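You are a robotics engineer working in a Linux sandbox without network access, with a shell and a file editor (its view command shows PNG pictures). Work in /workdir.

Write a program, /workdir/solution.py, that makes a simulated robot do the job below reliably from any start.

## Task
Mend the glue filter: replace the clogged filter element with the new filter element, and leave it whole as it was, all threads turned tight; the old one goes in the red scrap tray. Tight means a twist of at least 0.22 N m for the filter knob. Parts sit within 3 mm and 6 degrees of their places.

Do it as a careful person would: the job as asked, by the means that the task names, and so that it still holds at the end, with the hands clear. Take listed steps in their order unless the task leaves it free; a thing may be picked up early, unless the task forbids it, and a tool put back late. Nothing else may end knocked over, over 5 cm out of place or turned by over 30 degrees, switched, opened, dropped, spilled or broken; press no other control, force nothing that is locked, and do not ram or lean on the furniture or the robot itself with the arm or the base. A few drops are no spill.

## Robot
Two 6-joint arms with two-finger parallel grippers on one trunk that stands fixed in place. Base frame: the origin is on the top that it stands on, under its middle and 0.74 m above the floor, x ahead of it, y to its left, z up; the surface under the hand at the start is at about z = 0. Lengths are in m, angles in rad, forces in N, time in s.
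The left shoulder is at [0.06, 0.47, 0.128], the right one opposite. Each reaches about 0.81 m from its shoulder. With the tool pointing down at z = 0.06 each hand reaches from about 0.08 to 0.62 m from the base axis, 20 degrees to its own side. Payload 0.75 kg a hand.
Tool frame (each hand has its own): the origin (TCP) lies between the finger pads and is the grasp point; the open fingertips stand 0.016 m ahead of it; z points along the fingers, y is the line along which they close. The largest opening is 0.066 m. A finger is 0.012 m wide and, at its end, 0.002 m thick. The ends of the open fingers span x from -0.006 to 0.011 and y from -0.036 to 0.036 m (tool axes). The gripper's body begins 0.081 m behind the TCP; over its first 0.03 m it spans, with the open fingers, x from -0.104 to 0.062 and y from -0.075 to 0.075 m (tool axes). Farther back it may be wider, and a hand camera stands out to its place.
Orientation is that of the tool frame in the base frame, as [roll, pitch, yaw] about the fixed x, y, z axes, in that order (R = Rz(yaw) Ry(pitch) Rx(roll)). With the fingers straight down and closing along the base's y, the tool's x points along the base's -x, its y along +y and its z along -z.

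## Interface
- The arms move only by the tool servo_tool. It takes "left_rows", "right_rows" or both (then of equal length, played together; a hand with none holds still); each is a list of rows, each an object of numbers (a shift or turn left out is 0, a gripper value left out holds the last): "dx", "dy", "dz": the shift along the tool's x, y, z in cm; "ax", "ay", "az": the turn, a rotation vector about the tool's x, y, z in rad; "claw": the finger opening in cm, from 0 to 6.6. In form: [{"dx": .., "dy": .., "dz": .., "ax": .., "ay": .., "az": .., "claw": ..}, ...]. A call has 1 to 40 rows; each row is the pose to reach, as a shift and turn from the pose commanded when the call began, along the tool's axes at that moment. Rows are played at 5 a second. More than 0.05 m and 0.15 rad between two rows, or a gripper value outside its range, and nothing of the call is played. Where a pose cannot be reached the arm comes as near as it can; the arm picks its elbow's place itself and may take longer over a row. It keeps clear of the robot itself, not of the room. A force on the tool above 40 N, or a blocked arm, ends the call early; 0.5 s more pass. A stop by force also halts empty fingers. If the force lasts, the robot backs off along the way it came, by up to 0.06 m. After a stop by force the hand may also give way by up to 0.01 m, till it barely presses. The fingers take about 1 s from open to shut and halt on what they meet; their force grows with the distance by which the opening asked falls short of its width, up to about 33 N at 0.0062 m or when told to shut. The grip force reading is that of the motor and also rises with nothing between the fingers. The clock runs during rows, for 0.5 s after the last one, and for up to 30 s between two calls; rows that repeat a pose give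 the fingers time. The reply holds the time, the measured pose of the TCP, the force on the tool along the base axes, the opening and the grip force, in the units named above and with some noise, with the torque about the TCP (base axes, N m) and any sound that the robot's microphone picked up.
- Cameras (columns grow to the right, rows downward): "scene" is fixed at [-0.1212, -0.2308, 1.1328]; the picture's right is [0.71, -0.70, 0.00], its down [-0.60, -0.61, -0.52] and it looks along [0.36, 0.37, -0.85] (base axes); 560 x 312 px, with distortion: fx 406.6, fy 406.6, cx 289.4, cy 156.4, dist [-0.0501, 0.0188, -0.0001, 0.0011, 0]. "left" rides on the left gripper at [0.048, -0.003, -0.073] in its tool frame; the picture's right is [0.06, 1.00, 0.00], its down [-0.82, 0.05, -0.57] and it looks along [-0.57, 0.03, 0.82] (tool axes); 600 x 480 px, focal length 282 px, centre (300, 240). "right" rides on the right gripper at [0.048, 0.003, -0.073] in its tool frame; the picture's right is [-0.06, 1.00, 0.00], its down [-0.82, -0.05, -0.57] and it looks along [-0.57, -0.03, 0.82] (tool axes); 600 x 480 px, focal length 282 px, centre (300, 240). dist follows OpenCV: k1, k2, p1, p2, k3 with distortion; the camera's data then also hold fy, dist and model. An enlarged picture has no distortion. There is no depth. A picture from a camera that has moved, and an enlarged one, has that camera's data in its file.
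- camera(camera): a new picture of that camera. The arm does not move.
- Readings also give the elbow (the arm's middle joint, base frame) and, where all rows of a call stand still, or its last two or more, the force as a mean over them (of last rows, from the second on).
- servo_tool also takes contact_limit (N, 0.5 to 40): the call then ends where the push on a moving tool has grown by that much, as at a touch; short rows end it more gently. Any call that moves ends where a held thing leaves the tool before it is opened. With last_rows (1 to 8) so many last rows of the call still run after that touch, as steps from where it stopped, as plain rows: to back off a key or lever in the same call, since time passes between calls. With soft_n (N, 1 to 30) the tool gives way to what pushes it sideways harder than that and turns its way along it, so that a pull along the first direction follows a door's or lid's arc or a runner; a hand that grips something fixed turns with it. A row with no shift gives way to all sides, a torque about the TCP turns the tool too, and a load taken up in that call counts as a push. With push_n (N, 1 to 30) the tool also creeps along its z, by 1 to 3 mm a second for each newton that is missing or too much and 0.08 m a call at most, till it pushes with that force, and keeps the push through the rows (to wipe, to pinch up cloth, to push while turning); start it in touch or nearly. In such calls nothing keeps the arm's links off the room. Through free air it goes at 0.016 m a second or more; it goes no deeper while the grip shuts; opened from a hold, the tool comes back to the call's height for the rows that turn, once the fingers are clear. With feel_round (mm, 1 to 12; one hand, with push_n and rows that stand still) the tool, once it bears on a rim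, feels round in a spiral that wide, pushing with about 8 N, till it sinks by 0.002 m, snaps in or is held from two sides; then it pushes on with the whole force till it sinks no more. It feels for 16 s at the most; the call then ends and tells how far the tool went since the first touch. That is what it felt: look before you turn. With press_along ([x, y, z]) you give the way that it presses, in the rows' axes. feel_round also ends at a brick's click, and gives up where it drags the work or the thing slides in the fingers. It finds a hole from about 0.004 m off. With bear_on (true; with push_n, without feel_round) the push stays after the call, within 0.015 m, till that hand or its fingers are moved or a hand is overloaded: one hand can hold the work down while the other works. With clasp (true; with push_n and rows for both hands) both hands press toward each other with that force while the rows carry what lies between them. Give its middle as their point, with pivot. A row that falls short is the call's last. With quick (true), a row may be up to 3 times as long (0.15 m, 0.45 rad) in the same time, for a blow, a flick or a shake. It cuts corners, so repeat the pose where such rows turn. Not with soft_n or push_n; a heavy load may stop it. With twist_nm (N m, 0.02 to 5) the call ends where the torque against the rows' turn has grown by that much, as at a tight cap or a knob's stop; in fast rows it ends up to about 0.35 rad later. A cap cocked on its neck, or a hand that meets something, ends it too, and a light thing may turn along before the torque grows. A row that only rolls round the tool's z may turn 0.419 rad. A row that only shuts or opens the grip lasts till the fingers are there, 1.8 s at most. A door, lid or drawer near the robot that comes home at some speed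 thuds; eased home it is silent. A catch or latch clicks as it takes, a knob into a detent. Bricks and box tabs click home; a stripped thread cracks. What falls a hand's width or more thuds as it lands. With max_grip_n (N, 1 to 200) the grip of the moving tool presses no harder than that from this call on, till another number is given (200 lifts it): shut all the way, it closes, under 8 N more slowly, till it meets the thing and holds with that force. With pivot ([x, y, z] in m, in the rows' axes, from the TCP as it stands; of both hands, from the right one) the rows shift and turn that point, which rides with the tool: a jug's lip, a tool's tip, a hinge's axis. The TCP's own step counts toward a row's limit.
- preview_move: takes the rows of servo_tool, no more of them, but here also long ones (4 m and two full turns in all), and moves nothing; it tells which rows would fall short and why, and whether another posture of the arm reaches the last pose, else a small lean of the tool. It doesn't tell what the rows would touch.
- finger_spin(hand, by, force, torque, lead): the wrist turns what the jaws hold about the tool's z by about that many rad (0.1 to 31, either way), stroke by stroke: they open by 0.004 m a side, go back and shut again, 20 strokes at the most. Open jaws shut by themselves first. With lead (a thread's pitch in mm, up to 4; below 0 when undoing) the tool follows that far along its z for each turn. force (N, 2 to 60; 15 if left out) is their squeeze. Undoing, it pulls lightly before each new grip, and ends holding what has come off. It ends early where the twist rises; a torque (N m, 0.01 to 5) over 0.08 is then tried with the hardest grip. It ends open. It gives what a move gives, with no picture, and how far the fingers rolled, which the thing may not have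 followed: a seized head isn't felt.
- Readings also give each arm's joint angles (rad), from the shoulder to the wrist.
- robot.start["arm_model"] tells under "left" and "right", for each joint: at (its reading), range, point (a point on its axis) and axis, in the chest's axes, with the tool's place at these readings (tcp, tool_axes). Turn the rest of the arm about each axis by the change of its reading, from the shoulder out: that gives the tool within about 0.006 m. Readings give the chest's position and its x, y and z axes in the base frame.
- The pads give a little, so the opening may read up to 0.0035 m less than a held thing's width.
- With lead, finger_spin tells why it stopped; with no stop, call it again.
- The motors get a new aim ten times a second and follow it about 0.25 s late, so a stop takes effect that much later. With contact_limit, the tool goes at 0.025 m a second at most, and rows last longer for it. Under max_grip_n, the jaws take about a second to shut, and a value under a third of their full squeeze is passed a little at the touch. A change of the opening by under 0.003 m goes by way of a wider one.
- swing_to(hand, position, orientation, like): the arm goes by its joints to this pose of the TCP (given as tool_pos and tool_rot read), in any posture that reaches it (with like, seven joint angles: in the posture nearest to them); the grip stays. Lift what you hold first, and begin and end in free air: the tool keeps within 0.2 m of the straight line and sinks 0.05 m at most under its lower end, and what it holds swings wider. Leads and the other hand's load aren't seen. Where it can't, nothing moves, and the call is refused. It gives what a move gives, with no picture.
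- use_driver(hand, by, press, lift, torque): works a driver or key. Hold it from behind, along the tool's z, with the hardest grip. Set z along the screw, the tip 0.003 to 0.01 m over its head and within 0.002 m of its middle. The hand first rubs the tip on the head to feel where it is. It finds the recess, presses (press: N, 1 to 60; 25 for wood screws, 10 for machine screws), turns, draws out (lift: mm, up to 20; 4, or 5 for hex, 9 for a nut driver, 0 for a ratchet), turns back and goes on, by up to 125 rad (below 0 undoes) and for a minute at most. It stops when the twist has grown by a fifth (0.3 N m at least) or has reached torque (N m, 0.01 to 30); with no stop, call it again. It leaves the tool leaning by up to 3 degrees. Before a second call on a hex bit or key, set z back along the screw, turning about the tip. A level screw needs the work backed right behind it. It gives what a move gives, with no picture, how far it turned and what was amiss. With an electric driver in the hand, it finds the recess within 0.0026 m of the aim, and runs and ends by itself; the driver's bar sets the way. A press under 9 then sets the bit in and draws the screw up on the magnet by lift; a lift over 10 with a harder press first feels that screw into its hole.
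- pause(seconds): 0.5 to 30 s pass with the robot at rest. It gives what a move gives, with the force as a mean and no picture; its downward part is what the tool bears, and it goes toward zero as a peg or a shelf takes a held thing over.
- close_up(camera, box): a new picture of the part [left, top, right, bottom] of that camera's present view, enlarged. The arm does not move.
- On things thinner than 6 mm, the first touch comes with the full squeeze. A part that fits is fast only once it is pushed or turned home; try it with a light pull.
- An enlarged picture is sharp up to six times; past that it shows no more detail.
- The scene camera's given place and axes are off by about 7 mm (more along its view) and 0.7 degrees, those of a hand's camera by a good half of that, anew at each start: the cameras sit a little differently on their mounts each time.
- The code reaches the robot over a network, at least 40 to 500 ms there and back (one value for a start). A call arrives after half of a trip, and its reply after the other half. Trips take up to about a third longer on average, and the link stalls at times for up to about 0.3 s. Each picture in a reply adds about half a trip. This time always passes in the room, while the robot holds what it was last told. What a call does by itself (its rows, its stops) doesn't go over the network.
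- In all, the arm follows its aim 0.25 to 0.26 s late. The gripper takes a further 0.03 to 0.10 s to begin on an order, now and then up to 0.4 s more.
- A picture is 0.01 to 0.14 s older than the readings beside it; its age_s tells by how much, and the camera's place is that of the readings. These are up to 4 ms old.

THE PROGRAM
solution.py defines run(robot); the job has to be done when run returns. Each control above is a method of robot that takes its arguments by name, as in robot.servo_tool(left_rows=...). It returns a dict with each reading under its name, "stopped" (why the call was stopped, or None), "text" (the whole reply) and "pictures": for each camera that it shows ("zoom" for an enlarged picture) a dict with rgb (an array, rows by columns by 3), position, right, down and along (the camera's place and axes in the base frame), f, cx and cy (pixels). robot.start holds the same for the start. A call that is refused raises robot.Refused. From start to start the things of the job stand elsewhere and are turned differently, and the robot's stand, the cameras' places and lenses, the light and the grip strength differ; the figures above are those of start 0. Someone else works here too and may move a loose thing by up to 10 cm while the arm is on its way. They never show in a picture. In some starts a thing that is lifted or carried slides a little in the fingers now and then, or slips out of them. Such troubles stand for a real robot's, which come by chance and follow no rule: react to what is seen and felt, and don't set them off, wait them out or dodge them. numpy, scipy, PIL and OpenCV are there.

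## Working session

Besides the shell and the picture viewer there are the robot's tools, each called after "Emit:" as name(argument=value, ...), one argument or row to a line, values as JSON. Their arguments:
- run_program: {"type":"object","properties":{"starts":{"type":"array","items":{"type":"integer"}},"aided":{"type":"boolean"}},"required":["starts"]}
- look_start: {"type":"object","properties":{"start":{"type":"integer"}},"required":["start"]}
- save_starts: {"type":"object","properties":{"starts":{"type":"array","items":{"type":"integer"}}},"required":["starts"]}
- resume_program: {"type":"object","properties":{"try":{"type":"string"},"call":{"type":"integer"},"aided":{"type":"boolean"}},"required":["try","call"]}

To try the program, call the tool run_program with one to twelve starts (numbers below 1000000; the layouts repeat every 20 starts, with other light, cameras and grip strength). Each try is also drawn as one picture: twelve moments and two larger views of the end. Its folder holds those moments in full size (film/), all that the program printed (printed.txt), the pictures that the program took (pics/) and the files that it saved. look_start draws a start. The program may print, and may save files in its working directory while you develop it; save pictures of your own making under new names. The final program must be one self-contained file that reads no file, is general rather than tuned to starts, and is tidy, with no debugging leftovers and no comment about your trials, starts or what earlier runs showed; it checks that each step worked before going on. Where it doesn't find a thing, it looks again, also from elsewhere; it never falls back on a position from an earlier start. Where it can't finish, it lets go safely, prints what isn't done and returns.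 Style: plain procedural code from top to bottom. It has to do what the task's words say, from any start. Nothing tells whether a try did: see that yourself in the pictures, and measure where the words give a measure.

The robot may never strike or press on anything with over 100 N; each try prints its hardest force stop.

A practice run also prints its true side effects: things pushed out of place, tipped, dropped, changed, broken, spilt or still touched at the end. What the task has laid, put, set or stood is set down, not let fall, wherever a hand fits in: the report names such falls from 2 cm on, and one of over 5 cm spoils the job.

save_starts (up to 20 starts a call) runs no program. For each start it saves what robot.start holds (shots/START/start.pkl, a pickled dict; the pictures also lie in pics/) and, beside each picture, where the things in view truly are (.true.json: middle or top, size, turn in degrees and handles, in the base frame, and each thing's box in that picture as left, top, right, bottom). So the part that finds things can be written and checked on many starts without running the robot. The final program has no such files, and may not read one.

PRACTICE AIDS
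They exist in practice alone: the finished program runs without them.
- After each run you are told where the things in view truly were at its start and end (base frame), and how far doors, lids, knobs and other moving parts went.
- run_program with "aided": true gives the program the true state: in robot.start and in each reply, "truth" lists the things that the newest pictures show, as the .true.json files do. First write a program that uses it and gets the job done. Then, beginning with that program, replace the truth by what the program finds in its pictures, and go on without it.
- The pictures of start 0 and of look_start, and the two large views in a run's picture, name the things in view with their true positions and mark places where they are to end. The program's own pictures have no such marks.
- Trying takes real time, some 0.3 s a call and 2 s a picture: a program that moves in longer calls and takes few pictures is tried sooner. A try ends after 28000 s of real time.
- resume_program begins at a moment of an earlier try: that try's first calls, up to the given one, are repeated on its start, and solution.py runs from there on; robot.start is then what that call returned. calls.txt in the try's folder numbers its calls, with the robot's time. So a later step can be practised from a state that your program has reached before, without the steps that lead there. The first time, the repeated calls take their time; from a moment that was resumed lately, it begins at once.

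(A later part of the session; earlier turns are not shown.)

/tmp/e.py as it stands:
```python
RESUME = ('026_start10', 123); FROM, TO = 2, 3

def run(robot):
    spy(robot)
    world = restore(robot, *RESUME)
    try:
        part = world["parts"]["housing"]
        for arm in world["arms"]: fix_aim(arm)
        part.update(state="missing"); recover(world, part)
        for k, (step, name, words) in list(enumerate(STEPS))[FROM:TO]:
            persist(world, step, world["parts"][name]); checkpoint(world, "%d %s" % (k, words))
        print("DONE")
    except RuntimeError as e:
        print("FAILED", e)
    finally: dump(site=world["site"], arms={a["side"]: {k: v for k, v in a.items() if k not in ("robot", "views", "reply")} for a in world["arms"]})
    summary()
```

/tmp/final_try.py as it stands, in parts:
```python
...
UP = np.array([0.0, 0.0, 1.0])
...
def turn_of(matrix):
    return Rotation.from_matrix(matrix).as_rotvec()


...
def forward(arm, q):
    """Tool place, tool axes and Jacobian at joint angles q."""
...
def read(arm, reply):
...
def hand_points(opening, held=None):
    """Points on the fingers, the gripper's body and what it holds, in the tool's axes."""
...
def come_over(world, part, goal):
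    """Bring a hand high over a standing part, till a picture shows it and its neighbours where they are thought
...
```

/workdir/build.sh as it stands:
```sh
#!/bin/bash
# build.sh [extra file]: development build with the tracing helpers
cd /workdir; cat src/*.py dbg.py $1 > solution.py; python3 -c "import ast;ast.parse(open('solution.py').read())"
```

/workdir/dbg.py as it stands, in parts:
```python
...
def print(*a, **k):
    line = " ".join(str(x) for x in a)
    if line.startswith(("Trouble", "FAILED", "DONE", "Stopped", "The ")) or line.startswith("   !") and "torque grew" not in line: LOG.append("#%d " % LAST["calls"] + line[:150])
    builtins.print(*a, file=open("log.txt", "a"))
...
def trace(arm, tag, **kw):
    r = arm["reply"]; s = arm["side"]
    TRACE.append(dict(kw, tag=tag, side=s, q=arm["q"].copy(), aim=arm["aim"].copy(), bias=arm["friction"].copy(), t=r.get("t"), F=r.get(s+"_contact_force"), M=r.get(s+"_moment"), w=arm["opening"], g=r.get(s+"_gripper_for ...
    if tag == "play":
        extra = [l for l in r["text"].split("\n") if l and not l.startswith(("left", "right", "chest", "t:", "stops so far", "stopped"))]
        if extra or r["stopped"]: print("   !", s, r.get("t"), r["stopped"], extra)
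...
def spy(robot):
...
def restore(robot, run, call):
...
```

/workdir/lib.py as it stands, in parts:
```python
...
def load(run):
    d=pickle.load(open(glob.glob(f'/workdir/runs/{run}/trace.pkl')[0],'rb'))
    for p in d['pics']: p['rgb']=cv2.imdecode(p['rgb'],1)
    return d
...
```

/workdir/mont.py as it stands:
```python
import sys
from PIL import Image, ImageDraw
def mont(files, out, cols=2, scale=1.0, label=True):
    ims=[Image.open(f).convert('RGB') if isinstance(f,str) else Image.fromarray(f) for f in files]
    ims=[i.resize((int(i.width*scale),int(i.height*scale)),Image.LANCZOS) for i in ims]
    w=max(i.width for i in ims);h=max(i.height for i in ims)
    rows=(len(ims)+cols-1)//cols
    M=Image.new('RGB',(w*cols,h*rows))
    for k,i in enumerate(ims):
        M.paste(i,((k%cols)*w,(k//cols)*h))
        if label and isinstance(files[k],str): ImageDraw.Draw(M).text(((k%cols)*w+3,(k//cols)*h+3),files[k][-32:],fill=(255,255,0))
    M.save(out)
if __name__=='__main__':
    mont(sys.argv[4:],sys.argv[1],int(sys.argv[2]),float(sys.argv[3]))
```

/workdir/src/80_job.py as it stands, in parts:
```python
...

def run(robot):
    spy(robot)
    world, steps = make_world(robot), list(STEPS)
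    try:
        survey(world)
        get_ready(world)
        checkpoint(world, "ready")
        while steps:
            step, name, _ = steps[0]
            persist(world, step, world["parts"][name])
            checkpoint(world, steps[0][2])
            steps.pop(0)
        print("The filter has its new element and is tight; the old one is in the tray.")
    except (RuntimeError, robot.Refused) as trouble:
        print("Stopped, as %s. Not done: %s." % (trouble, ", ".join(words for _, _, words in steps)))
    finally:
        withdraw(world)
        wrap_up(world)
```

```bash
cd /workdir && cat lib.py | head -60; cat > t_tail.py <<'EOF'
from lib import *
import builtins, sys; print=builtins.print
d=pickle.load(open('runs/%s/trace.pkl'%sys.argv[1],'rb'))
for e in d['trace'][-int(sys.argv[2]):]:
    if e['tag']=='play': print(e['side'],e['t'],'q',np.round(e['q'],2),'aim',np.round(e['aim'],2),'p',np.round(e['pose'][0],3),'z',np.round(e['pose'][1][:,2],2),e['F'],e['stopped'])
EOF
for r in 131 133 145; do echo == $r; python3 t_tail.py 039_start$r 9; done
```

```text
import glob
exec("".join(open(f).read() for f in sorted(glob.glob('/workdir/src/*.py')))+open('/workdir/dbg.py').read())
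from mont import mont
class Fake:
    def __init__(s,i): s.start=pickle.load(open(f'/workdir/shots/{i}/start.pkl','rb'))
def draw(view,part,foot,axis,im=None,reach=0.0008):
    im=np.clip(view['image']*170,0,255).astype(np.uint8).copy() if im is None else im
    m=outline(view,part,foot,axis)
    if len(m):
        for u in project(view,foot+m[:,0]): cv2.circle(im,tuple(np.round(u*16).astype(int).tolist()),14,(255,255,0),-1,cv2.LINE_AA,4)
        f,px,n=find_edges(view,m,foot,colour_of(part),reach)
        for u in px: cv2.circle(im,tuple(np.round(u*16).astype(int).tolist()),14,(255,0,255),-1,cv2.LINE_AA,4)
    return im
def load(run):
    d=pickle.load(open(glob.glob(f'/workdir/runs/{run}/trace.pkl')[0],'rb'))
    for p in d['pics']: p['rgb']=cv2.imdecode(p['rgb'],1)
    return d
def arms_of(run):
    F=Fake(0); n=int(run.split('start')[1]); import json
    if not os.path.exists(f'/workdir/shots/{n}'): return load(run)['arms']
    F=Fake(n); return {s:make_arm(F,s) for s in ('left','right')}
def revive(a,p,cal=None):
    a['reply']={}; a['q']=p['q']; a['opening']=p['opening']; a['cal']=(p['cal'] if cal is None else cal).copy(); return hand_view_of(a,p)
def show(v): return np.clip(v['image']*170,0,255).astype(np.uint8).copy()
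def dots(im,px,col,r=14):
    for u in px: cv2.circle(im,tuple(np.round(np.clip(u,-99,999)*16).astype(int).tolist()),r,col,-1,cv2.LINE_AA,4)
== 131
left 720.1 q [ 2.16  0.4   1.91 -0.75  1.54 -0.8 ] aim [ 2.17  0.38  1.91 -0.75  1.54 -0.79] p [0.016 0.123 0.077] z [ 0.87 -0.11 -0.48] [0.1, -1.4, -0.9] None
left 721.5 q [ 2.16  0.4   1.91 -0.75  1.54 -0.79] aim [ 2.17  0.38  1.91 -0.75  1.54 -0.79] p [0.016 0.123 0.077] z [ 0.87 -0.11 -0.48] [-0.8, -1.8, 0.1] None
left 724.4 q [ 2.16  0.29  1.87 -0.75  1.63 -0.91] aim [ 2.16  0.27  1.87 -0.75  1.63 -0.91] p [0.017 0.123 0.129] z [ 0.87 -0.11 -0.48] [-0.8, -2.0, -0.9] None
left 730.8 q [ 1.98  0.15  1.59 -0.38  1.76 -0.04] aim [ 1.8   0.01  1.53 -0.04  1.7   0.95] p [0.018 0.124 0.199] z [ 0.6  0.1 -0.8] [-0.8, -0.1, -3.9] None
left 731.9 q [ 1.98  0.15  1.59 -0.38  1.76 -0.04] aim [ 1.69 -0.05  1.77  0.16  1.38  1.52] p [0.018 0.124 0.2  ] z [ 0.59  0.1  -0.8 ] [-0.1, -0.8, -2.1] None
== 133
right 868.5 q [ 1.47  0.02  1.35  0.08  1.75 -0.06] aim [ 1.47  0.    1.34  0.09  1.75 -0.06] p [ 0.088 -0.105  0.284] z [-0. -0. -1.] [0.3, 3.6, 2.8] None
right 876.7 q [-0.03 -0.41  1.78  0.09  1.75 -0.05] aim [-0.03 -0.42  1.78  0.09  1.75 -0.06] p [ 0.28  -0.468  0.285] z [ 0.  0. -1.] [1.2, -0.9, 0.1] None
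left 879.2 q [-0.19 -0.51  1.86 -0.    1.79  0.01] aim [-0.19 -0.51  1.85 -0.    1.78  0.01] p [0.256 0.507 0.286] z [-0. -0. -1.] [0.0, 0.2, -0.6] None
left 884.6 q [-0.2  -0.71  2.59 -0.    1.25 -0.76] aim [-0.21 -0.63  2.7  -0.    1.06 -0.77] p [0.194 0.498 0.103] z [ 0.  0. -1.] [-1.1, 0.4, 2.1] None
== 145
left 786.0 q [ 1.48  0.34  1.41 -0.04  1.41  0.03] aim [ 1.48  0.31  1.41 -0.05  1.41  0.03] p [0.098 0.022 0.134] z [-0.01  0.01 -1.  ] [0.2, -2.2, 2.5] None
left 787.0 q [ 1.48  0.34  1.41 -0.05  1.41  0.04] aim [ 1.48  0.31  1.41 -0.05  1.41  0.03] p [0.099 0.022 0.134] z [-0.    0.01 -1.  ] [-0.4, -3.3, 0.4] None
left 789.6 q [ 1.48  0.32  1.25 -0.05  1.59  0.04] aim [ 1.48  0.3   1.25 -0.05  1.59  0.04] p [0.1   0.022 0.191] z [-0.    0.01 -1.  ] [0.6, 2.6, -1.1] None
left 793.3 q [ 1.69  0.1   1.5  -0.05  1.55 -0.45] aim [ 1.88  0.01  1.72 -0.05  1.4  -0.76] p [0.014 0.082 0.21 ] z [ 0.   -0.01 -1.  ] [3.5, -6.4, 3.7] None
right 794.3 q [ 0.03 -0.42  1.78 -0.02  1.79  0.02] aim [ 0.03 -0.43  1.78 -0.01  1.79  0.02] p [ 0.28  -0.47   0.287] z [ 0.01 -0.01 -1.  ] [-0.7, 0.7, -1.1] None
```

```bash
cd /workdir && cat res.sh; grep -v "guess" runs/039_start134/log.txt | sed -n '/rise/,$p' | head -70 | cut -c1-200
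```

```text
#!/bin/bash
# res.sh run call from to [file]
cd /workdir; (echo "RESUME = ('$1', $2); FROM, TO = $3, $4"; cat ${5:-e4.py}) > /tmp/e.py; ./build.sh /tmp/e.py
rise 0.0 left t 261.6 p [137.6  16.7 178.6] tilt [-0.02  0.33] w 33.9 g 33.0 F [-0.6, 0.6, -2.0] M [0.1, -0.03, 0.01] 
   regrip left t 269.5 miss [0.3 0.6 1.6] deg [0.1 0.1 0. ] F [-0.6, 1.3, -1.6]
twisted left t 276.6 p [137.7  16.3 181.3] tilt [-0.05  0.17] w 34.7 g 32.8 F [-0.2, -1.0, 0.7] M [0.04, 0.05, 0.01] 
rise 4.3 left t 278.9 p [137.9  15.5 185.6] tilt [ 0.03 -0.06] w 34.7 g 33.1 F [1.3, -3.6, 3.0] M [0.13, 0.06, 0.04] 
  see #109 knob held foot [137.9  15.7 155. ] moved [ 0.8 -0.4 -0.1] tilt [ 0.4 -0.2] share 1.00 TRUE [0.149, 0.019, 0.168] foot [0.156, 0.179] tilt 0
  hold [-0.3  0.1 30.6] [ 0.2 -0.5]
lifted left t 281.9 p [138.1  15.4 196.7] tilt [-0.01 -0.29] w 34.7 g 32.9 F [0.1, -2.5, 1.1] M [0.13, 0.05, 0.03] 
  see #113 knob held foot [108.2 168.8 119.6] moved [ 0.1 -1.1 -0.3] tilt [-0.5  0.4] share 1.00 TRUE [0.117, 0.173, 0.133] foot [0.121, 0.144] tilt 0
  hold [-1.4  0.1 30.8] [ 0.5 -0.9]
  bare 981 981 0
   brought down left t 300.4 miss [ 0.2 -0.7  0.3] deg [0.1 0.  0.2] F [0.3, -1.9, -1.2]
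  see #118 knob on table foot [102.4 199.5  -0.3] moved [-0.3  1.1 -0.3] tilt [-0.1  0. ] share 1.00 TRUE [0.111, 0.203, 0.012] foot [0.0, 0.023] tilt 0
== taking off the knob: call 118
  see #120 washer on rod foot [137.   16.5 139.2] moved [-0.1  0.4  0.2] tilt [-0.  0.] share 1.00 TRUE [0.148, 0.02, 0.141] foot [0.139, 0.144] tilt 0
   hover left t 310.5 miss [-0.7  1.3 36.4] deg [ 0.2 -0.   0. ] F [-1.2, 6.0, -2.4]
   down left t 315.4 miss [-0.4 -0.9 -0.7] deg [ 0.3 -0.  -0. ] F [1.4, -1.3, -0.5]
   settled left t 315.4 miss [-0.4 -0.9 -0.7] deg [ 0.3 -0.  -0. ] F [1.4, -1.3, -0.5]
grip left t 317.5 p [137.3  12.4 155.2] tilt [0.02 0.28] w 22.6 g 18.2 F [-0.1, -2.0, -0.2] M [0.01, 0.03, -0.01] 
  see #123 washer held foot [136.4  16.6 138.8] moved [-0.3  0.6 -0.2] tilt [0.  0.4] share 0.90 TRUE [0.147, 0.02, 0.141] foot [0.139, 0.144] tilt 0
  hold [ 4.2 -0.2 16.4] [0.6 0.1]
lifted left t 321.0 p [137.1  12.3 183.5] tilt [0.05 0.36] w 22.6 g 18.4 F [1.5, -5.6, 2.0] M [0.13, 0.05, -0.02] 
  see #126 washer held foot [ 95.9 228.8 117.2] moved [ 0.1  0.  -3.3] tilt [-0.   1.1] share 0.88 TRUE [0.104, 0.232, 0.12] foot [0.117, 0.122] tilt 0
  hold [ 4.2 -0.1 19.7] [1.8 0.4]
  stock knob 0.61 [103. 199.   0.] 0.1
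  bare 697 697 0
   ! left 330.7 stopped in row 6 (left hand): the held thing left the tool; the commanded pose is now the measured one []
Trouble: the washer has left the fingers
  see #133 washer missing foot [162.  267.    1.6] moved [-0.6  0.1 -0.9] tilt [-0.  0.] share 1.00 TRUE [0.17, 0.27, 0.003] foot [0.0, 0.005] tilt 180
  see #135 washer missing foot [162.5 267.    0.9] moved [ 0.5  0.  -3.2] tilt [-0.  0.] share 1.00 TRUE [0.17, 0.27, 0.003] foot [0.0, 0.005] tilt 180
  stock knob 0.78 [104. 200.  -0.] 1.4
  see #140 washer missing foot [162.5 266.9   0.8] moved [-0.1  0.2 -1.7] tilt [-0.  0.] share 1.00 TRUE [0.17, 0.27, 0.003] foot [0.0, 0.005] tilt 180
  see #142 washer missing foot [162.7 266.8   0.5] moved [ 0.1 -0.1 -2.7] tilt [-0.  0.] share 1.00 TRUE [0.17, 0.27, 0.003] foot [0.0, 0.005] tilt 180
  stock knob 0.8 [103. 200.   0.] 0.4
  see #147 washer missing foot [162.6 266.9   0.5] moved [-0.1  0.1 -2. ] tilt [-0.  0.] share 1.00 TRUE [0.17, 0.27, 0.003] foot [0.0, 0.005] tilt 180
  see #149 washer missing foot [162.6 267.    0.8] moved [-0.1  0.1 -2.2] tilt [-0.  0.] share 1.00 TRUE [0.17, 0.27, 0.003] foot [0.0, 0.005] tilt 180
  stock knob 0.85 [104. 200.   0.] 0.6
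  see #154 washer missing foot [162.5 266.7   0.2] moved [-0.1  0.2 -2.3] tilt [-0.  0.] share 1.00 TRUE [0.17, 0.27, 0.003] foot [0.0, 0.005] tilt 180
  see #156 washer missing foot [162.6 266.9   0.2] moved [ 0.1  0.2 -2.5] tilt [-0.  0.] share 1.00 TRUE [0.17, 0.27, 0.003] foot [0.0, 0.005] tilt 180
  stock knob 0.83 [104. 200.   0.] 0.1
  see #161 washer missing foot [162.6 267.    0.4] moved [-0.2  0.1 -2.1] tilt [-0.  0.] share 1.00 TRUE [0.17, 0.27, 0.003] foot [0.0, 0.005] tilt 180
  see #163 washer missing foot [162.4 267.    0.3] moved [-0.2 -0.  -2.6] tilt [-0.  0.] share 1.00 TRUE [0.17, 0.27, 0.003] foot [0.0, 0.005] tilt 180
  stock knob 0.76 [104. 201.   0.] 0.4
  see #168 washer missing foot [162.4 266.8   0.9] moved [ 0.1  0.2 -1.6] tilt [-0.  0.] share 1.00 TRUE [0.17, 0.27, 0.003] foot [0.0, 0.005] tilt 180
  see #170 washer missing foot [162.7 266.9   0.8] moved [ 0.3  0.  -2.6] tilt [-0.  0.] share 1.00 TRUE [0.17, 0.27, 0.003] foot [0.0, 0.005] tilt 180
  stock knob 0.83 [104. 200.   0.] 0.4
  see #175 washer missing foot [162.4 266.8   0.6] moved [-0.  -0.1 -1.9] tilt [-0.  0.] share 1.00 TRUE [0.17, 0.27, 0.003] foot [0.0, 0.005] tilt 180
  see #177 washer missing foot [162.6 267.2   0.8] moved [ 0.2  0.4 -2.2] tilt [-0.  0.] share 1.00 TRUE [0.17, 0.27, 0.003] foot [0.0, 0.005] tilt 180
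Trouble: the washer does not stay where it is
  see #180 washer missing foot [162.5 266.6  -0.7] moved [-0.2 -0.4 -3.2] tilt [-1.1  2.1] share 1.00 TRUE [0.17, 0.27, 0.003] foot [0.0, 0.005] tilt 180
  see #182 washer missing foot [162.5 267.1   0.6] moved [ 0.   0.4 -1.2] tilt [-0.  0.] share 1.00 TRUE [0.17, 0.27, 0.003] foot [0.0, 0.005] tilt 180
  stock knob 0.83 [104. 200.   0.] 0.3
  see #187 washer missing foot [162.6 267.2   0.4] moved [-0.1  0.1 -2.1] tilt [-0.  0.] share 1.00 TRUE [0.17, 0.27, 0.003] foot [0.0, 0.005] tilt 180
  see #189 washer missing foot [162.6 267.    0.8] moved [ 0.  -0.2 -2.1] tilt [-0.  0.] share 1.00 TRUE [0.17, 0.27, 0.003] foot [0.0, 0.005] tilt 180
  stock knob 0.81 [104. 201.   0.] 0.4
  see #194 washer missing foot [162.5 267.2   0.7] moved [-0.1  0.2 -1.8] tilt [-0. -0.] share 1.00 TRUE [0.17, 0.27, 0.003] foot [0.0, 0.005] tilt 180
  see #196 washer missing foot [162.5 266.9   0.8] moved [ 0.  -0.3 -2.4] tilt [-0.  0.] share 1.00 TRUE [0.17, 0.27, 0.003] foot [0.0, 0.005] tilt 180
  stock knob 0.76 [104. 200.   0.] 0.3
  see #201 washer missing foot [162.5 266.9   0.7] moved [-0.2  0.2 -1.8] tilt [-0.  0.] share 1.00 TRUE [0.17, 0.27, 0.003] foot [0.0, 0.005] tilt 180
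  see #203 washer missing foot [162.5 267.3   1. ] moved [-0.   0.4 -2.1] tilt [-0.  0.] share 0.98 TRUE [0.17, 0.27, 0.003] foot [0.0, 0.005] tilt 180
  stock knob 0.81 [104. 200.   0.] 0.5
  see #208 washer missing foot [162.5 266.8   0.4] moved [-0.1  0.2 -2.1] tilt [-0.  0.] share 1.00 TRUE [0.17, 0.27, 0.003] foot [0.0, 0.005] tilt 180
  see #210 washer missing foot [162.5 266.9   0.6] moved [-0.1  0.1 -2.3] tilt [-0.  0.] share 1.00 TRUE [0.17, 0.27, 0.003] foot [0.0, 0.005] tilt 180
  stock knob 0.8 [104. 200.  -0.] 0.3
  see #215 washer missing foot [162.6 266.7   0.3] moved [ 0.2  0.2 -2.2] tilt [-0.  0.] share 1.00 TRUE [0.17, 0.27, 0.003] foot [0.0, 0.005] tilt 180
  see #217 washer missing foot [162.6 267.1   1. ] moved [ 0.1  0.4 -1.8] tilt [-0.  0.] share 1.00 TRUE [0.17, 0.27, 0.003] foot [0.0, 0.005] tilt 180
  stock knob 0.79 [104. 200.   0.] 0.2
  see #222 washer missing foot [162.4 266.9   0.9] moved [-0.1  0.3 -1.6] tilt [-0.  0.] share 0.98 TRUE [0.17, 0.27, 0.003] foot [0.0, 0.005] tilt 180
  see #224 washer missing foot [162.4 266.9   0.7] moved [ 0.  -0.1 -2.6] tilt [-0.  0.] share 1.00 TRUE [0.17, 0.27, 0.003] foot [0.0, 0.005] tilt 180
Trouble: the washer does not stay where it is
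  see #227 washer missing foot [162.7 266.7   0.8] moved [-0.   0.3 -1.7] tilt [-0.  0.] share 1.00 TRUE [0.17, 0.27, 0.003] foot [0.0, 0.005] tilt 180
```

```bash
cd /workdir && grep -v "guess" runs/039_start132/log.txt | sed -n '/putting on the new element/,$p' | head -30 | cut -c1-200; echo;  grep -v "guess" runs/039_start145/log.txt | sed -n '/The test drops the housing/,/== taking off the housing/p' | cut -c1-200
```

```text
== putting on the new element: call 225
  stock gasket 0.99 [54. 81. -0.] 0.7
  see #230 gasket on table foot [53.7 80.9  0.1] moved [-0.3 -0.2  0.1] tilt [0.  0.1] share 1.00 TRUE [0.045, 0.081, 0.004] foot [0.0, 0.008] tilt 180
   hover left t 564.3 miss [ 0.6 -0.1 22.5] deg [-0.1  0.  -0.1] F [0.8, -1.7, 0.2]
   down left t 567.8 miss [-1.4 -0.1  1.8] deg [-0.   0.  -0.4] F [-1.6, 0.1, -0.7]
   settled left t 570.3 miss [-1.   0.2  0.2] deg [ 0.2  0.2 -0.2] F [0.4, -0.3, 0.2]
grip left t 572.3 p [53.4 82.6 20.1] tilt [ -6.97 -15.37] w 33.0 g 16.6 F [-0.1, -0.4, -0.4] M [0.19, 0.02, -0.04] 
  see #234 gasket held foot [52.5 80.5 -0.1] moved [-0.3 -0.9 -0.1] tilt [0.5 0.7] share 0.96 TRUE [0.044, 0.081, 0.004] foot [0.0, 0.008] tilt 180
  hold [ 3.7  0.1 20.1] [-16.    0.1]
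lifted left t 574.9 p [53.6 83.3 34.2] tilt [ -6.91 -15.18] w 32.8 g 15.8 F [0.0, -0.2, -1.4] M [0.11, 0.0, -0.02] 
  see #237 gasket held foot [157.2  21.6 167.5] moved [0.3 0.3 0. ] tilt [-0.1 -0.2] share 1.00 TRUE [0.148, 0.021, 0.172] foot [0.167, 0.176] tilt 179
  hold [ 3.9  0.5 20. ] [-16.   -0.1]
   before left t 581.6 miss [-0.8 -0.6  0.9] deg [-0.2  0.2 -0. ] F [0.0, 0.1, -2.1]
The test drops the gasket from [0.156 0.017 0.166]
   ! left 584.4 None ['heard: thud']
Trouble: the gasket has left the fingers
  see #245 gasket missing foot [157.   20.6 101. ] moved [  0.   0. -29.] tilt [0. 0.] share 0.00 TRUE [0.053, -0.437, 0.004] foot [0.0, 0.008] tilt 0
Trouble: the gasket is nowhere to be seen
  see #277 gasket missing foot [157.   20.6 101. ] moved [  0.   0. -29.] tilt [0. 0.] share 0.00 
Trouble: the gasket is nowhere to be seen
  see #309 gasket missing foot [157.   20.6 150. ] moved [ 0.  0. 20.] tilt [0. 0.] share 0.00 
Trouble: the gasket is nowhere to be seen
  see #341 gasket missing foot [157.   20.6 101. ] moved [  0.   0. -29.] tilt [0. 0.] share 0.00 
Trouble: the gasket is nowhere to be seen
  see #373 gasket missing foot [157.   20.6 101. ] moved [  0.   0. -29.] tilt [0. 0.] share 0.00 
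Trouble: the gasket is nowhere to be seen
  see #405 gasket missing foot [157.   20.6 101. ] moved [  0.   0. -29.] tilt [0. 0.] share 0.00 
Trouble: the gasket is nowhere to be seen
Stopped, as it went wrong too often with the gasket. Not done: putting on the gasket, putting on the disc, putting on the housing, putting on the washer, putting on the knob, tightening the knob, a la

The test drops the housing from [0.217 0.274 0.034]
Trouble: the left arm did not get through (test drop)
  see #187 housing held foot [235.5 250.9 113.1] moved [ 2.3 -2.4 -6.1] tilt [-1.8  1.5] share 0.22 TRUE [0.234, 0.259, 0.138] foot [0.086, 0.19] tilt 0
  see #188 housing held foot [276.2 198.1 122.1] moved [ 20.3 -26.6 -20.4] tilt [-28.8  36.7] share 0.70 TRUE [0.234, 0.259, 0.138] foot [0.086, 0.19] tilt 0
  see #188 housing held foot [276.  198.1 121.4] moved [ 21.7 -28.7 -16. ] tilt [-28.6  36.6] share 0.70 TRUE [0.234, 0.259, 0.138] foot [0.086, 0.19] tilt 0
  see #188 housing held foot [276.1 198.1 121.8] moved [ 23.9 -31.3 -11. ] tilt [-28.7  36.6] share 0.81 TRUE [0.234, 0.259, 0.138] foot [0.086, 0.19] tilt 0
  see #188 housing held foot [275.9 198.2 121.4] moved [ 26.3 -34.4  -7.2] tilt [-28.6  36.6] share 0.83 TRUE [0.234, 0.259, 0.138] foot [0.086, 0.19] tilt 0
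  see #188 housing held foot [275.8 198.3 121.2] moved [ 29.1 -37.9  -4.1] tilt [-28.5  36.5] share 0.81 TRUE [0.234, 0.259, 0.138] foot [0.086, 0.19] tilt 0
  see #188 housing held foot [235.4 250.4  85.9] moved [ -8.2  10.3 -36.6] tilt [-1.5  1.6] share 0.79 TRUE [0.234, 0.259, 0.138] foot [0.086, 0.19] tilt 0
  see #188 housing held foot [235.2 250.6  85.9] moved [ -5.1   6.2 -34.7] tilt [-1.3  1.4] share 0.79 TRUE [0.234, 0.259, 0.138] foot [0.086, 0.19] tilt 0
  see #188 housing held foot [235.  250.8  86. ] moved [ -1.8   2.  -33.5] tilt [-1.2  1.3] share 0.79 TRUE [0.234, 0.259, 0.138] foot [0.086, 0.19] tilt 0
  see #188 housing held foot [235.  250.9  86. ] moved [  1.8  -2.4 -33.3] tilt [-1.2  1.2] share 0.70 TRUE [0.234, 0.259, 0.138] foot [0.086, 0.19] tilt 0
  see #188 housing held foot [234.1 252.   86.2] moved [  4.5  -5.8 -33.6] tilt [-0.7  0.6] share 0.70 TRUE [0.234, 0.259, 0.138] foot [0.086, 0.19] tilt 0
  see #188 housing held foot [230.4 257.9  83.2] moved [  4.3  -4.3 -38. ] tilt [ 4.9 -7.5] share 0.59 TRUE [0.234, 0.259, 0.138] foot [0.086, 0.19] tilt 0
  see #188 housing held foot [224.9 262.2  82.6] moved [  2.   -4.1 -41. ] tilt [ 12.9 -15.5] share 0.60 TRUE [0.234, 0.259, 0.138] foot [0.086, 0.19] tilt 0
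  see #188 housing held foot [231.6 254.9 167.4] moved [ 11.8 -15.2  40.8] tilt [ 15.  -19.6] share 0.31 TRUE [0.234, 0.259, 0.138] foot [0.086, 0.19] tilt 0
  see #188 housing held foot [197.8 290.4 113.7] moved [-19.3  16.9 -16.6] tilt [ 21.6 -21.9] share 0.14 TRUE [0.234, 0.259, 0.138] foot [0.086, 0.19] tilt 0
  see #188 housing held foot [206.8 285.2 110.2] moved [ -7.9   8.7 -24.5] tilt [ 33.  -40.7] share 0.48 TRUE [0.234, 0.259, 0.138] foot [0.086, 0.19] tilt 0
  see #188 housing held foot [203.2 288.2 115. ] moved [ -9.6   9.4 -24.5] tilt [ 33.9 -40.5] share 0.51 TRUE [0.234, 0.259, 0.138] foot [0.086, 0.19] tilt 0
  see #188 housing held foot [191.5 304.8 141.6] moved [-19.8  24.2  -3.1] tilt [ 35.3 -43.8] share 0.54 TRUE [0.234, 0.259, 0.138] foot [0.086, 0.19] tilt 0
  hold [-65.9  -0.8  51.6] [46.6  0.5]
  stock knob 0.86 [105. 146.   0.] 0.2
  bare 869 1581 0
   brought down left t 361.9 miss [-0.9  0.8 -2.6] deg [ 0.3  0.3 -0.1] F [0.5, -0.9, -0.9]
  see #193 housing on table foot [220.3 279.2   0.2] moved [6.4 2.4 0.2] tilt [ 0.1 -0.1] share 0.16 TRUE [0.224, 0.313, 0.027] foot [-0.011, 0.065] tilt 90
  see #197 housing missing foot [191.3 345.5  32.2] moved [-25.4  32.6 -19.8] tilt [ 36.9 -43.8] share 0.95 TRUE [0.224, 0.313, 0.027] foot [-0.011, 0.065] tilt 90
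  see #198 housing missing foot [214.9 135.3  71.6] moved [-1.5 30.9 19.6] tilt [-41.2 -29.5] share 0.24 TRUE [0.224, 0.313, 0.027] foot [-0.011, 0.065] tilt 90
  see #200 housing missing foot [191.7 345.7  30.5] moved [-33.1  39.9   0.6] tilt [ 36.8 -43.9] share 0.95 TRUE [0.224, 0.313, 0.027] foot [-0.011, 0.065] tilt 90
  see #202 housing on table foot [192.3 345.5  26.1] moved [ 0.6 -0.2 -4.4] tilt [ 36.7 -44. ] share 0.64 TRUE [0.224, 0.313, 0.027] foot [-0.011, 0.065] tilt 90
   hover left t 393.8 miss [-0.6  1.8 51.9] deg [0.  0.  0.2] F [0.3, -0.3, -2.4]
   down left t 397.9 miss [ 1.2 -0.7  0.3] deg [ 0.2  0.  -0. ] F [2.2, -1.7, -0.5]
   settled left t 397.9 miss [ 1.2 -0.7  0.3] deg [ 0.2  0.  -0. ] F [2.2, -1.7, -0.5]
grip left t 399.6 p [240.  288.9  37.4] tilt [-0.02  0.22] w 53.3 g 33.1 F [1.8, -2.8, 1.8] M [0.21, 0.11, 0.01] 
  see #205 housing held foot [191.8 345.9  25.8] moved [-0.9  0.2 -0.3] tilt [ 37.1 -43.7] share 0.58 TRUE [0.224, 0.313, 0.027] foot [-0.011, 0.065] tilt 90
  hold [74.7 -0.4 11.9] [-57.3   0.5]
lifted left t 402.7 p [240.3 288.   97.6] tilt [0.16 0.22] w 53.3 g 32.7 F [1.2, -1.1, -1.8] M [0.05, 0.06, -0.01] 
   ! left 408.1 stopped in row 9 (left hand): the held thing left the tool; the commanded pose is now the measured one []
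Trouble: the housing has left the fingers
  see #213 housing missing foot [155.7 353.8  31.8] moved [-27.8  30.8 -20.2] tilt [ 38.  -42.9] share 0.72 TRUE [0.189, 0.321, 0.027] foot [0.0, 0.054] tilt 90
  see #215 housing missing foot [155.5 353.7  32.5] moved [-34.6  38.8   1.4] tilt [ 38.  -42.8] share 0.95 TRUE [0.189, 0.321, 0.027] foot [0.0, 0.054] tilt 90
  see #217 housing on table foot [155.7 353.6  27.6] moved [ 0.2 -0.1 -4.9] tilt [ 38.  -42.9] share 0.76 TRUE [0.189, 0.321, 0.027] foot [0.0, 0.054] tilt 90
   hover left t 438.7 miss [ 1.   0.3 51.2] deg [-0.1 -0.3  0.1] F [-0.1, -0.7, 0.0]
   down left t 442.4 miss [ 0.9  0.1 -1.2] deg [ 0.1 -0.1 -0.1] F [-0.6, 0.2, -0.4]
   settled left t 442.4 miss [ 0.9  0.1 -1.2] deg [ 0.1 -0.1 -0.1] F [-0.6, 0.2, -0.4]
grip left t 444.1 p [206.9 297.   34.9] tilt [-11.14  12.74] w 53.3 g 32.7 F [1.7, -2.0, 0.7] M [0.1, 0.13, 0.01] 
  see #223 housing held foot [156.3 353.9  26. ] moved [ 0.1 -0.2 -1.6] tilt [ 38.1 -42.8] share 0.60 TRUE [0.19, 0.321, 0.027] foot [-0.001, 0.055] tilt 90
  hold [70.1 -0.2 31. ] [-54.6   0.2]
lifted left t 447.3 p [207.4 298.1  93.4] tilt [-11.14  12.95] w 53.3 g 32.5 F [0.2, 0.0, -2.8] M [-0.05, -0.01, 0.02] 
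  see #227 housing held foot [-33.3 107.5 116.2] moved [-0.3  1.1 -1.2] tilt [ 0.2 -1.4] share 0.60 TRUE [-0.031, 0.107, 0.169] foot [0.116, 0.221] tilt 1
  hold [71.5  0.1 30.3] [-54.9   0. ]
  bare 1581 1581 0
   ! left 462.8 None ['the left forearm leant on something, up to 6 N']
   ! left 465.2 None ['the left forearm leant on something, up to 6 N']
   brought down left t 465.2 miss [ 0.1 -1.2  1.4] deg [-0.1  0.2  0.1] F [-1.4, -0.7, -1.2]
  see #232 housing on table foot [-49.3 129.8  -0.2] moved [-0.3 -0.8 -0.2] tilt [-0.1  0.3] share 0.68 TRUE [-0.048, 0.131, 0.052] foot [0.0, 0.104] tilt 0
== taking off the housing: call 232
```

```bash
cd /workdir && cat > t_slips.py <<'EOF'
import glob,re,collections
seen={}
for f in sorted(glob.glob('runs/*/log.txt')):
    run=f.split('/')[1]; L=open(f).read().split('\n'); s=int(run.split('start')[1]); ev=[]
    if not any('== ready' in l for l in L): continue
    step='ready'
    for i,l in enumerate(L):
        if l.startswith('=='): step=l[3:].split(':')[0]
        if 'has left the fingers' in l and not any('The test drops' in x for x in L[max(0,i-3):i]):
            nxt=[x for x in L[i+1:i+60] if 'TRUE' in x][:1]
            ev.append((l.split('the ')[1].split(' has')[0], 'after '+step, nxt[0].split('TRUE')[1] if nxt else None))
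    seen.setdefault(s,[]).append((run,ev))
n=0
for s,v in seen.items():
    if any(e for _,e in v): n+=1
    for run,ev in v:
        for e in ev: print(run,e)
print(n,len(seen))
EOF
python3 t_slips.py
```

```text
033_start23 ('housing', 'after putting on the disc', ' [0.145, 0.069, 0.096] foot [0.043, 0.149] tilt 2')
034_start24 ('knob', 'after ready', ' [0.119, 0.192, 0.012] foot [0.0, 0.023] tilt 0')
034_start24 ('housing', 'after putting on the disc', ' [0.148, 0.02, 0.087] foot [0.035, 0.139] tilt 0')
034_start27 ('washer', 'after taking off the knob', ' [0.148, 0.02, 0.141] foot [0.139, 0.144] tilt 0')
035_start106 ('housing', 'after taking off the washer', ' [0.17, 0.234, 0.027] foot [-0.011, 0.064] tilt 90')
039_start133 ('gasket', 'after taking off the disc', ' [0.037, 0.211, 0.004] foot [0.0, 0.008] tilt 0')
039_start133 ('housing', 'after putting on the disc', ' [0.215, 0.128, 0.052] foot [0.0, 0.104] tilt 0')
039_start133 ('washer', 'after putting on the housing', ' [0.19, 0.499, 0.012] foot [-0.005, 0.029] tilt 90')
039_start134 ('washer', 'after taking off the knob', ' [0.17, 0.27, 0.003] foot [0.0, 0.005] tilt 180')
039_start145 ('housing', 'after taking off the washer', ' [0.189, 0.321, 0.027] foot [0.0, 0.054] tilt 90')
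7 61
```

```bash
cd /workdir && cat > /tmp/e_prev.py <<'EOF'
def run(robot):
    spy(robot)
    world = restore(robot, *RESUME)
    arm = [a for a in world["arms"] if a["side"] == "left"][0]
    global play
    _play = play
    def play(arm, aims, claw=None, **o):
        place, axes, _ = forward(arm, arm["aim"]); rows = []
        for aim in aims[:40]:
            p, r, _ = forward(arm, aim)
            rows.append(dict(zip(("dx", "dy", "dz", "ax", "ay", "az"), np.r_[100 * axes.T @ (p - place), turn_of(axes.T @ r)].tolist())))
        pv = robot.preview_move(**{arm["side"] + "_rows": rows})
        builtins.print("PREVIEW", {k: v for k, v in pv.items() if k != "pictures"})
        ok = _play(arm, aims, claw, **o)
        builtins.print("REPLY", {k: v for k, v in arm["reply"].items() if k != "pictures"})
        return ok
    try:
        come_over(world, world["parts"]["housing"], world["site"] + 0.17 * UP)
    except RuntimeError as e:
        builtins.print(e)
    builtins.print(robot.start.get("arm_model"))
EOF
sed -i 's/    global play/    pass/; s/^def run(robot):/def run(robot):\n    global play/' /tmp/e_prev.py; ./res.sh 039_start145 375 0 0 /tmp/e_prev.py
```

```text
(no output)
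```

Emit:
resume_program(
  try="039_start145",
  call=375,
  aided=true,
)

```text
start 145: the program ran to its end; ended at 793 s after 2 calls; force stops 0; side effects: none; picture: runs/040_start145/film.png
truly, at the start (base frame, m): new filter element middle [0.218, 0.114, 0.03], turned 170.0 degrees; filter housing middle [0.102, 0.03, 0.087], turned 90.0 degrees; filter knob middle [0.102, 0.03, 0.155], turned 90.0 degrees; red scrap tray top [0.002, -0.25, 0.004], turned 90.0 degrees; red scrap tray middle [0.002, -0.25, 0.018], turned 90.0 degrees
truly, at the end (base frame, m): new filter element middle [0.102, 0.03, 0.073], turned 151.0 degrees; element gasket middle [0.102, 0.03, 0.107], turned 33.0 degrees; end disc middle [0.102, 0.03, 0.118], turned 89.0 degrees; filter housing middle [-0.048, 0.131, 0.052], turned 23.0 degrees; fibre washer middle [0.084, 0.209, 0.003], turned 78.0 degrees; filter knob middle [0.106, 0.149, 0.012], turned 125.0 degrees; clogged filter element middle [0.002, -0.24, 0.034], turned -170.0 degrees; red scrap tray top [0.002, -0.25, 0.004], turned 90.0 degrees; leaflet middle [-0.237, 0.133, 0.133], turned 76.0 degrees; red scrap tray middle [0.002, -0.25, 0.018], turned 90.0 degrees
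]}, {'name': 'element gasket', 'centre': [0.102, 0.03, 0.107], 'size': [0.034, 0.034, 0.008], 'yaw': 33.0, 'tilt': 0, 'foot_top_z': [0.103, 0.111]}, {'name': 'end disc', 'centre': [0.102, 0.03, 0.118], 'size': [0.036, 0.036, 0.014], 'yaw': 89.0, 'tilt': 0, 'foot_top_z': [0.111, 0.125]}, {'name': 'filter housing', 'centre': [-0.048, 0.131, 0.052], 'size': [0.054, 0.054, 0.104], 'yaw': 23.0, 'tilt': 0, 'foot_top_z': [0.0, 0.104]}, {'name': 'filter knob', 'centre': [0.106, 0.149, 0.012], 'size': [0.036, 0.036, 0.023], 'yaw': 125.0, 'tilt': 0, 'foot_top_z': [0.0, 0.023]}, {'name': 'red scrap tray', 'top': [0.002, -0.25, 0.004], 'size': [0.134, 0.114], 'yaw': 90.0}, {'name': 'leaflet', 'centre': [-0.237, 0.133, 0.133], 'size': [0.42, 0.193, 0.265], 'yaw': 76.0, 'tilt': 0, 'foot_top_z': [0.0, 0.265]}, {'name': 'red scrap tray', 'centre': [0.002, -0.25, 0.018], 'size': [0.14, 0.12, 0.035], 'yaw': 90.0, 'tilt': 0, 'foot_top_z': [0.0, 0.035]}]}
the left arm did not get through (None)
{'left': {'at': [1.0561, 0.43075, 0.0, 0.6538, 0.00262, 2.06996, 1.0547], 'range': [[-3.05433, 3.05433], [-1.81514, 1.22173], [0.0, 0.0], [0.03491, 3.10669], [-3.05433, 3.05433], [-1.8326, 2.19911], [-3.05433, 3.05433]], 'point': [[0.06, 0.47, -0.048], [0.06, 0.47, 0.0], [0.06, 0.47, 0.0], [0.1483, 0.3139, 0.2478], [0.2354, 0.16, 0.3412], [0.2789, 0.083, 0.3879], [0.278, 0.0841, 0.2832]], 'axis': [[0.0, 0.0, -1.0], [0.8704, 0.4923, 0.0], [0.0, 0.0, 0.0], [0.8704, 0.4923, 0.0], [-0.4353, 0.7696, -0.4672], [0.871, 0.4913, -0.0023], [0.0083, -0.0101, 0.9999]], 'slides': [False, False, False, False, False, False, False], 'tcp': [0.2773, 0.085, 0.1882], 'tool_axes': [[-1.0, 0.0018, 0.0076], [0.0019, 0.9999, 0.0101], [-0.0075, 0.0101, -0.9999]]}, 'right': {'at': [0.87546, 0.17785, 0.0, 1.03847, -0.00035, 1.934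, 0.87354], 'range': [[-3.05433, 3.05433], [-1.81514, 1.22173], [0.0, 0.0], [0.03491, 3.10669], [-3.05433, 3.05433], [-1.8326, 2.19911], [-3.05433, 3.05433]], 'point': [[0.06, -0.47, -0.048], [0.06, -0.47, 0.0], [0.06, -0.47, 0.0], [0.1316, -0.3842, 0.2848], [0.2517, -0.2402, 0.3542], [0.3118, -0.1682, 0.3889], [0.3113, -0.1689, 0.2841]], 'axis': [[0.0, 0.0, 1.0], [-0.7678, 0.6407, 0.0], [0.0, 0.0, 0.0], [-0.7678, 0.6407, 0.0], [0.6009, 0.7201, 0.347], [-0.7677, 0.6408, -0.0003], [-0.0054, -0.007, -1.0]], 'slides': [False, False, False, False, False, False, False], 'tcp': [0.3108, -0.1696, 0.1891], 'tool_axes': [[-1.0, -0.0009, 0.0046], [-0.001, 1.0, -0.007], [-0.0046, -0.007, -1.0]]}}
```

```bash
cd /workdir && grep -E "^(PREVIEW|REPLY)" runs/040_start145/printed.txt | sed "s/'truth'.*//" | cut -c1-2500
```

```text
PREVIEW {'stopped': None, 'text': "left hand would fall short: row 14, 15, 16, 17, 18, 19, 20, 21, 22, 23, 24, 25, 26 (row 14: the arm would meet the robot's body; short by 0.01 m and 0.07 rad; another posture of the arm reaches the last pose)", 'left hand would fall short': "row 14, 15, 16, 17, 18, 19, 20, 21, 22, 23, 24, 25, 26 (row 14: the arm would meet the robot's body; short by 0.01 m and 0.07 rad; another posture of the arm reaches the last pose)", 
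REPLY {'stopped': None, 'text': "t: 793.3\nleft_tool_pos: [0.0269, 0.0849, 0.2132]\nleft_tool_rot: [3.093, -0.028, 1.009]\nleft_contact_force: [4.4, -6.7, 4.2]\nleft_moment: [0.1, 0.62, 0.34]\nleft_gripper_width: 0.0658\nleft_gripper_force: 0.1\nleft_joint angles: [1.686, 0.094, 0.0, 1.504, -0.058, 1.546, -0.447]\nleft_elbow: [0.0499, 0.383, 0.4211]\nleft hand out of reach, approached as far as the arm can: row 14 (row 14: the arm would meet the robot's body; short by 0.009 m and 0.052 rad)\nright_tool_pos: [0.2829, -0.4662, 0.2886]\nright_tool_rot: [-3.124, -0.009, -3.135]\nright_contact_force: [-0.2, -0.3, -0.2]\nright_moment: [-0.05, 0.01, -0.01]\nright_gripper_width: 0.0489\nright_gripper_force: 0.0\nright_joint angles: [0.031, -0.422, 0.0, 1.784, -0.017, 1.791, 0.021]\nright_elbow: [-0.0081, -0.472, 0.4261]\nleft joints allow a turn about the tool's z of: [0.0, -3.491]\nchest position: [-0.0, -0.0001, 0.1279]\nchest axes: [[1.0, 0.0, 0.0], [0.0, 1.0, 0.0], [0.0, 0.0, 1.0]]", 't': 793.3, 'left_tool_pos': [0.0269, 0.0849, 0.2132], 'left_tool_rot': [3.093, -0.028, 1.009], 'left_contact_force': [4.4, -6.7, 4.2], 'left_moment': [0.1, 0.62, 0.34], 'left_gripper_width': 0.0658, 'left_gripper_force': 0.1, 'left_joint angles': [1.686, 0.094, 0.0, 1.504, -0.058, 1.546, -0.447], 'left_elbow': [0.0499, 0.383, 0.4211], 'left hand out of reach, approached as far as the arm can': "row 14 (row 14: the arm would meet the robot's body; short by 0.009 m and 0.052 rad)", 'right_tool_pos': [0.2829, -0.4662, 0.2886], 'right_tool_rot': [-3.124, -0.009, -3.135], 'right_contact_force': [-0.2, -0.3, -0.2], 'right_moment': [-0.05, 0.01, -0.01], 'right_gripper_width': 0.0489, 'right_gripper_force': 0.0, 'right_joint angles': [0.031, -0.422, 0.0, 1.784, -0.017, 1.791, 0.021], 'right_elbow': [-0.0081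, -0.472, 0.4261], "left joints allow a turn about the tool's z of": [0.0, -3.491], 'chest position': [-0.0, -0.0001, 0.1279], 'chest axes': [[1.0, 0.0, 0.0], [0.0, 1.0, 0.0], [0.0, 0.0, 1.0]], 
```

```bash
cd /workdir && cat > t_stop.py <<'EOF'
from lib import *
import builtins, sys; print=builtins.print
for r in (131,133,145):
    d=pickle.load(open('runs/039_start%d/trace.pkl'%r,'rb'))
    e=[e for e in d['trace'] if e['tag']=='play' and e['side']=='left'][-1]
    a=d['arms']['left']
    for nm,(place,axes) in (('true',e['pose']),('read',forward(a,e['q'])[:2])):
        P=hand_points(e['w']); W=place+P@axes.T; x,y,z=W.T
        pole=np.hypot(x+0.3*np.maximum(z-0.07,0),y)-0.022; k=pole.argmin()
        base=np.maximum(np.hypot(x-a['base'][0],y-a['base'][1])-0.11,z-0.12); j=base.argmin()
        print(r,nm,np.round(place,3),'pole',round(pole[k],3),P[k],np.round(W[k],3),'base',round(base[j],3),P[j],np.round(W[j],3))
EOF
python3 t_stop.py; ls t_reach.py && cat t_reach.py | head -30
```

```text
131 true [0.018 0.124 0.2  ] pole -0.005 [-0.104   0.0107 -0.081 ] [-0.051  0.017  0.236] base 0.18 [ 0.07  -0.02  -0.058] [-0.013  0.19   0.258]
131 read [-0.006  0.137  0.193] pole -0.004 [-0.104   0.0536 -0.081 ] [-0.037  0.009  0.246] base 0.175 [ 0.07  -0.02  -0.058] [-0.025  0.198  0.261]
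133 true [0.194 0.498 0.103] pole 0.445 [-0.0832 -0.075  -0.081 ] [0.223 0.39  0.184] base -0.002 [ 0.015  -0.0378 -0.0142] [0.161 0.474 0.118]
133 read [0.194 0.498 0.103] pole 0.446 [-0.0625 -0.075  -0.081 ] [0.207 0.401 0.184] base -0.003 [ 0.015  -0.0378 -0.0142] [0.161 0.474 0.117]
145 true [0.014 0.082 0.21 ] pole -0.009 [-0.104  -0.0107 -0.081 ] [-0.054  0.003  0.292] base 0.192 [ 0.062 -0.075 -0.081] [-0.013  0.177  0.291]
145 read [0.027 0.084 0.213] pole -0.007 [-0.104  -0.0321 -0.081 ] [-0.06   0.014  0.29 ] base 0.191 [ 0.062 -0.075 -0.081] [-0.008  0.177  0.292]
t_reach.py
from lib import *
F=Fake(17)
for s in ('left','right'):
    a=make_arm(F,s); site=np.array([.148,-.03,0]); print(a['zero'],a['axes'].round(3).tolist(),a['range'].tolist())
    for back,z,swing,lean in CALIBRATION_VIEWS:
        h=bearing(a,site)+swing; p=site-back*level(h)+z*UP; ax=pointing_down(h,lean)
        print(s,inverse(a,p,ax,np.array([-bearing(a,p),0.2,1.3,0,1.6,0])))
```

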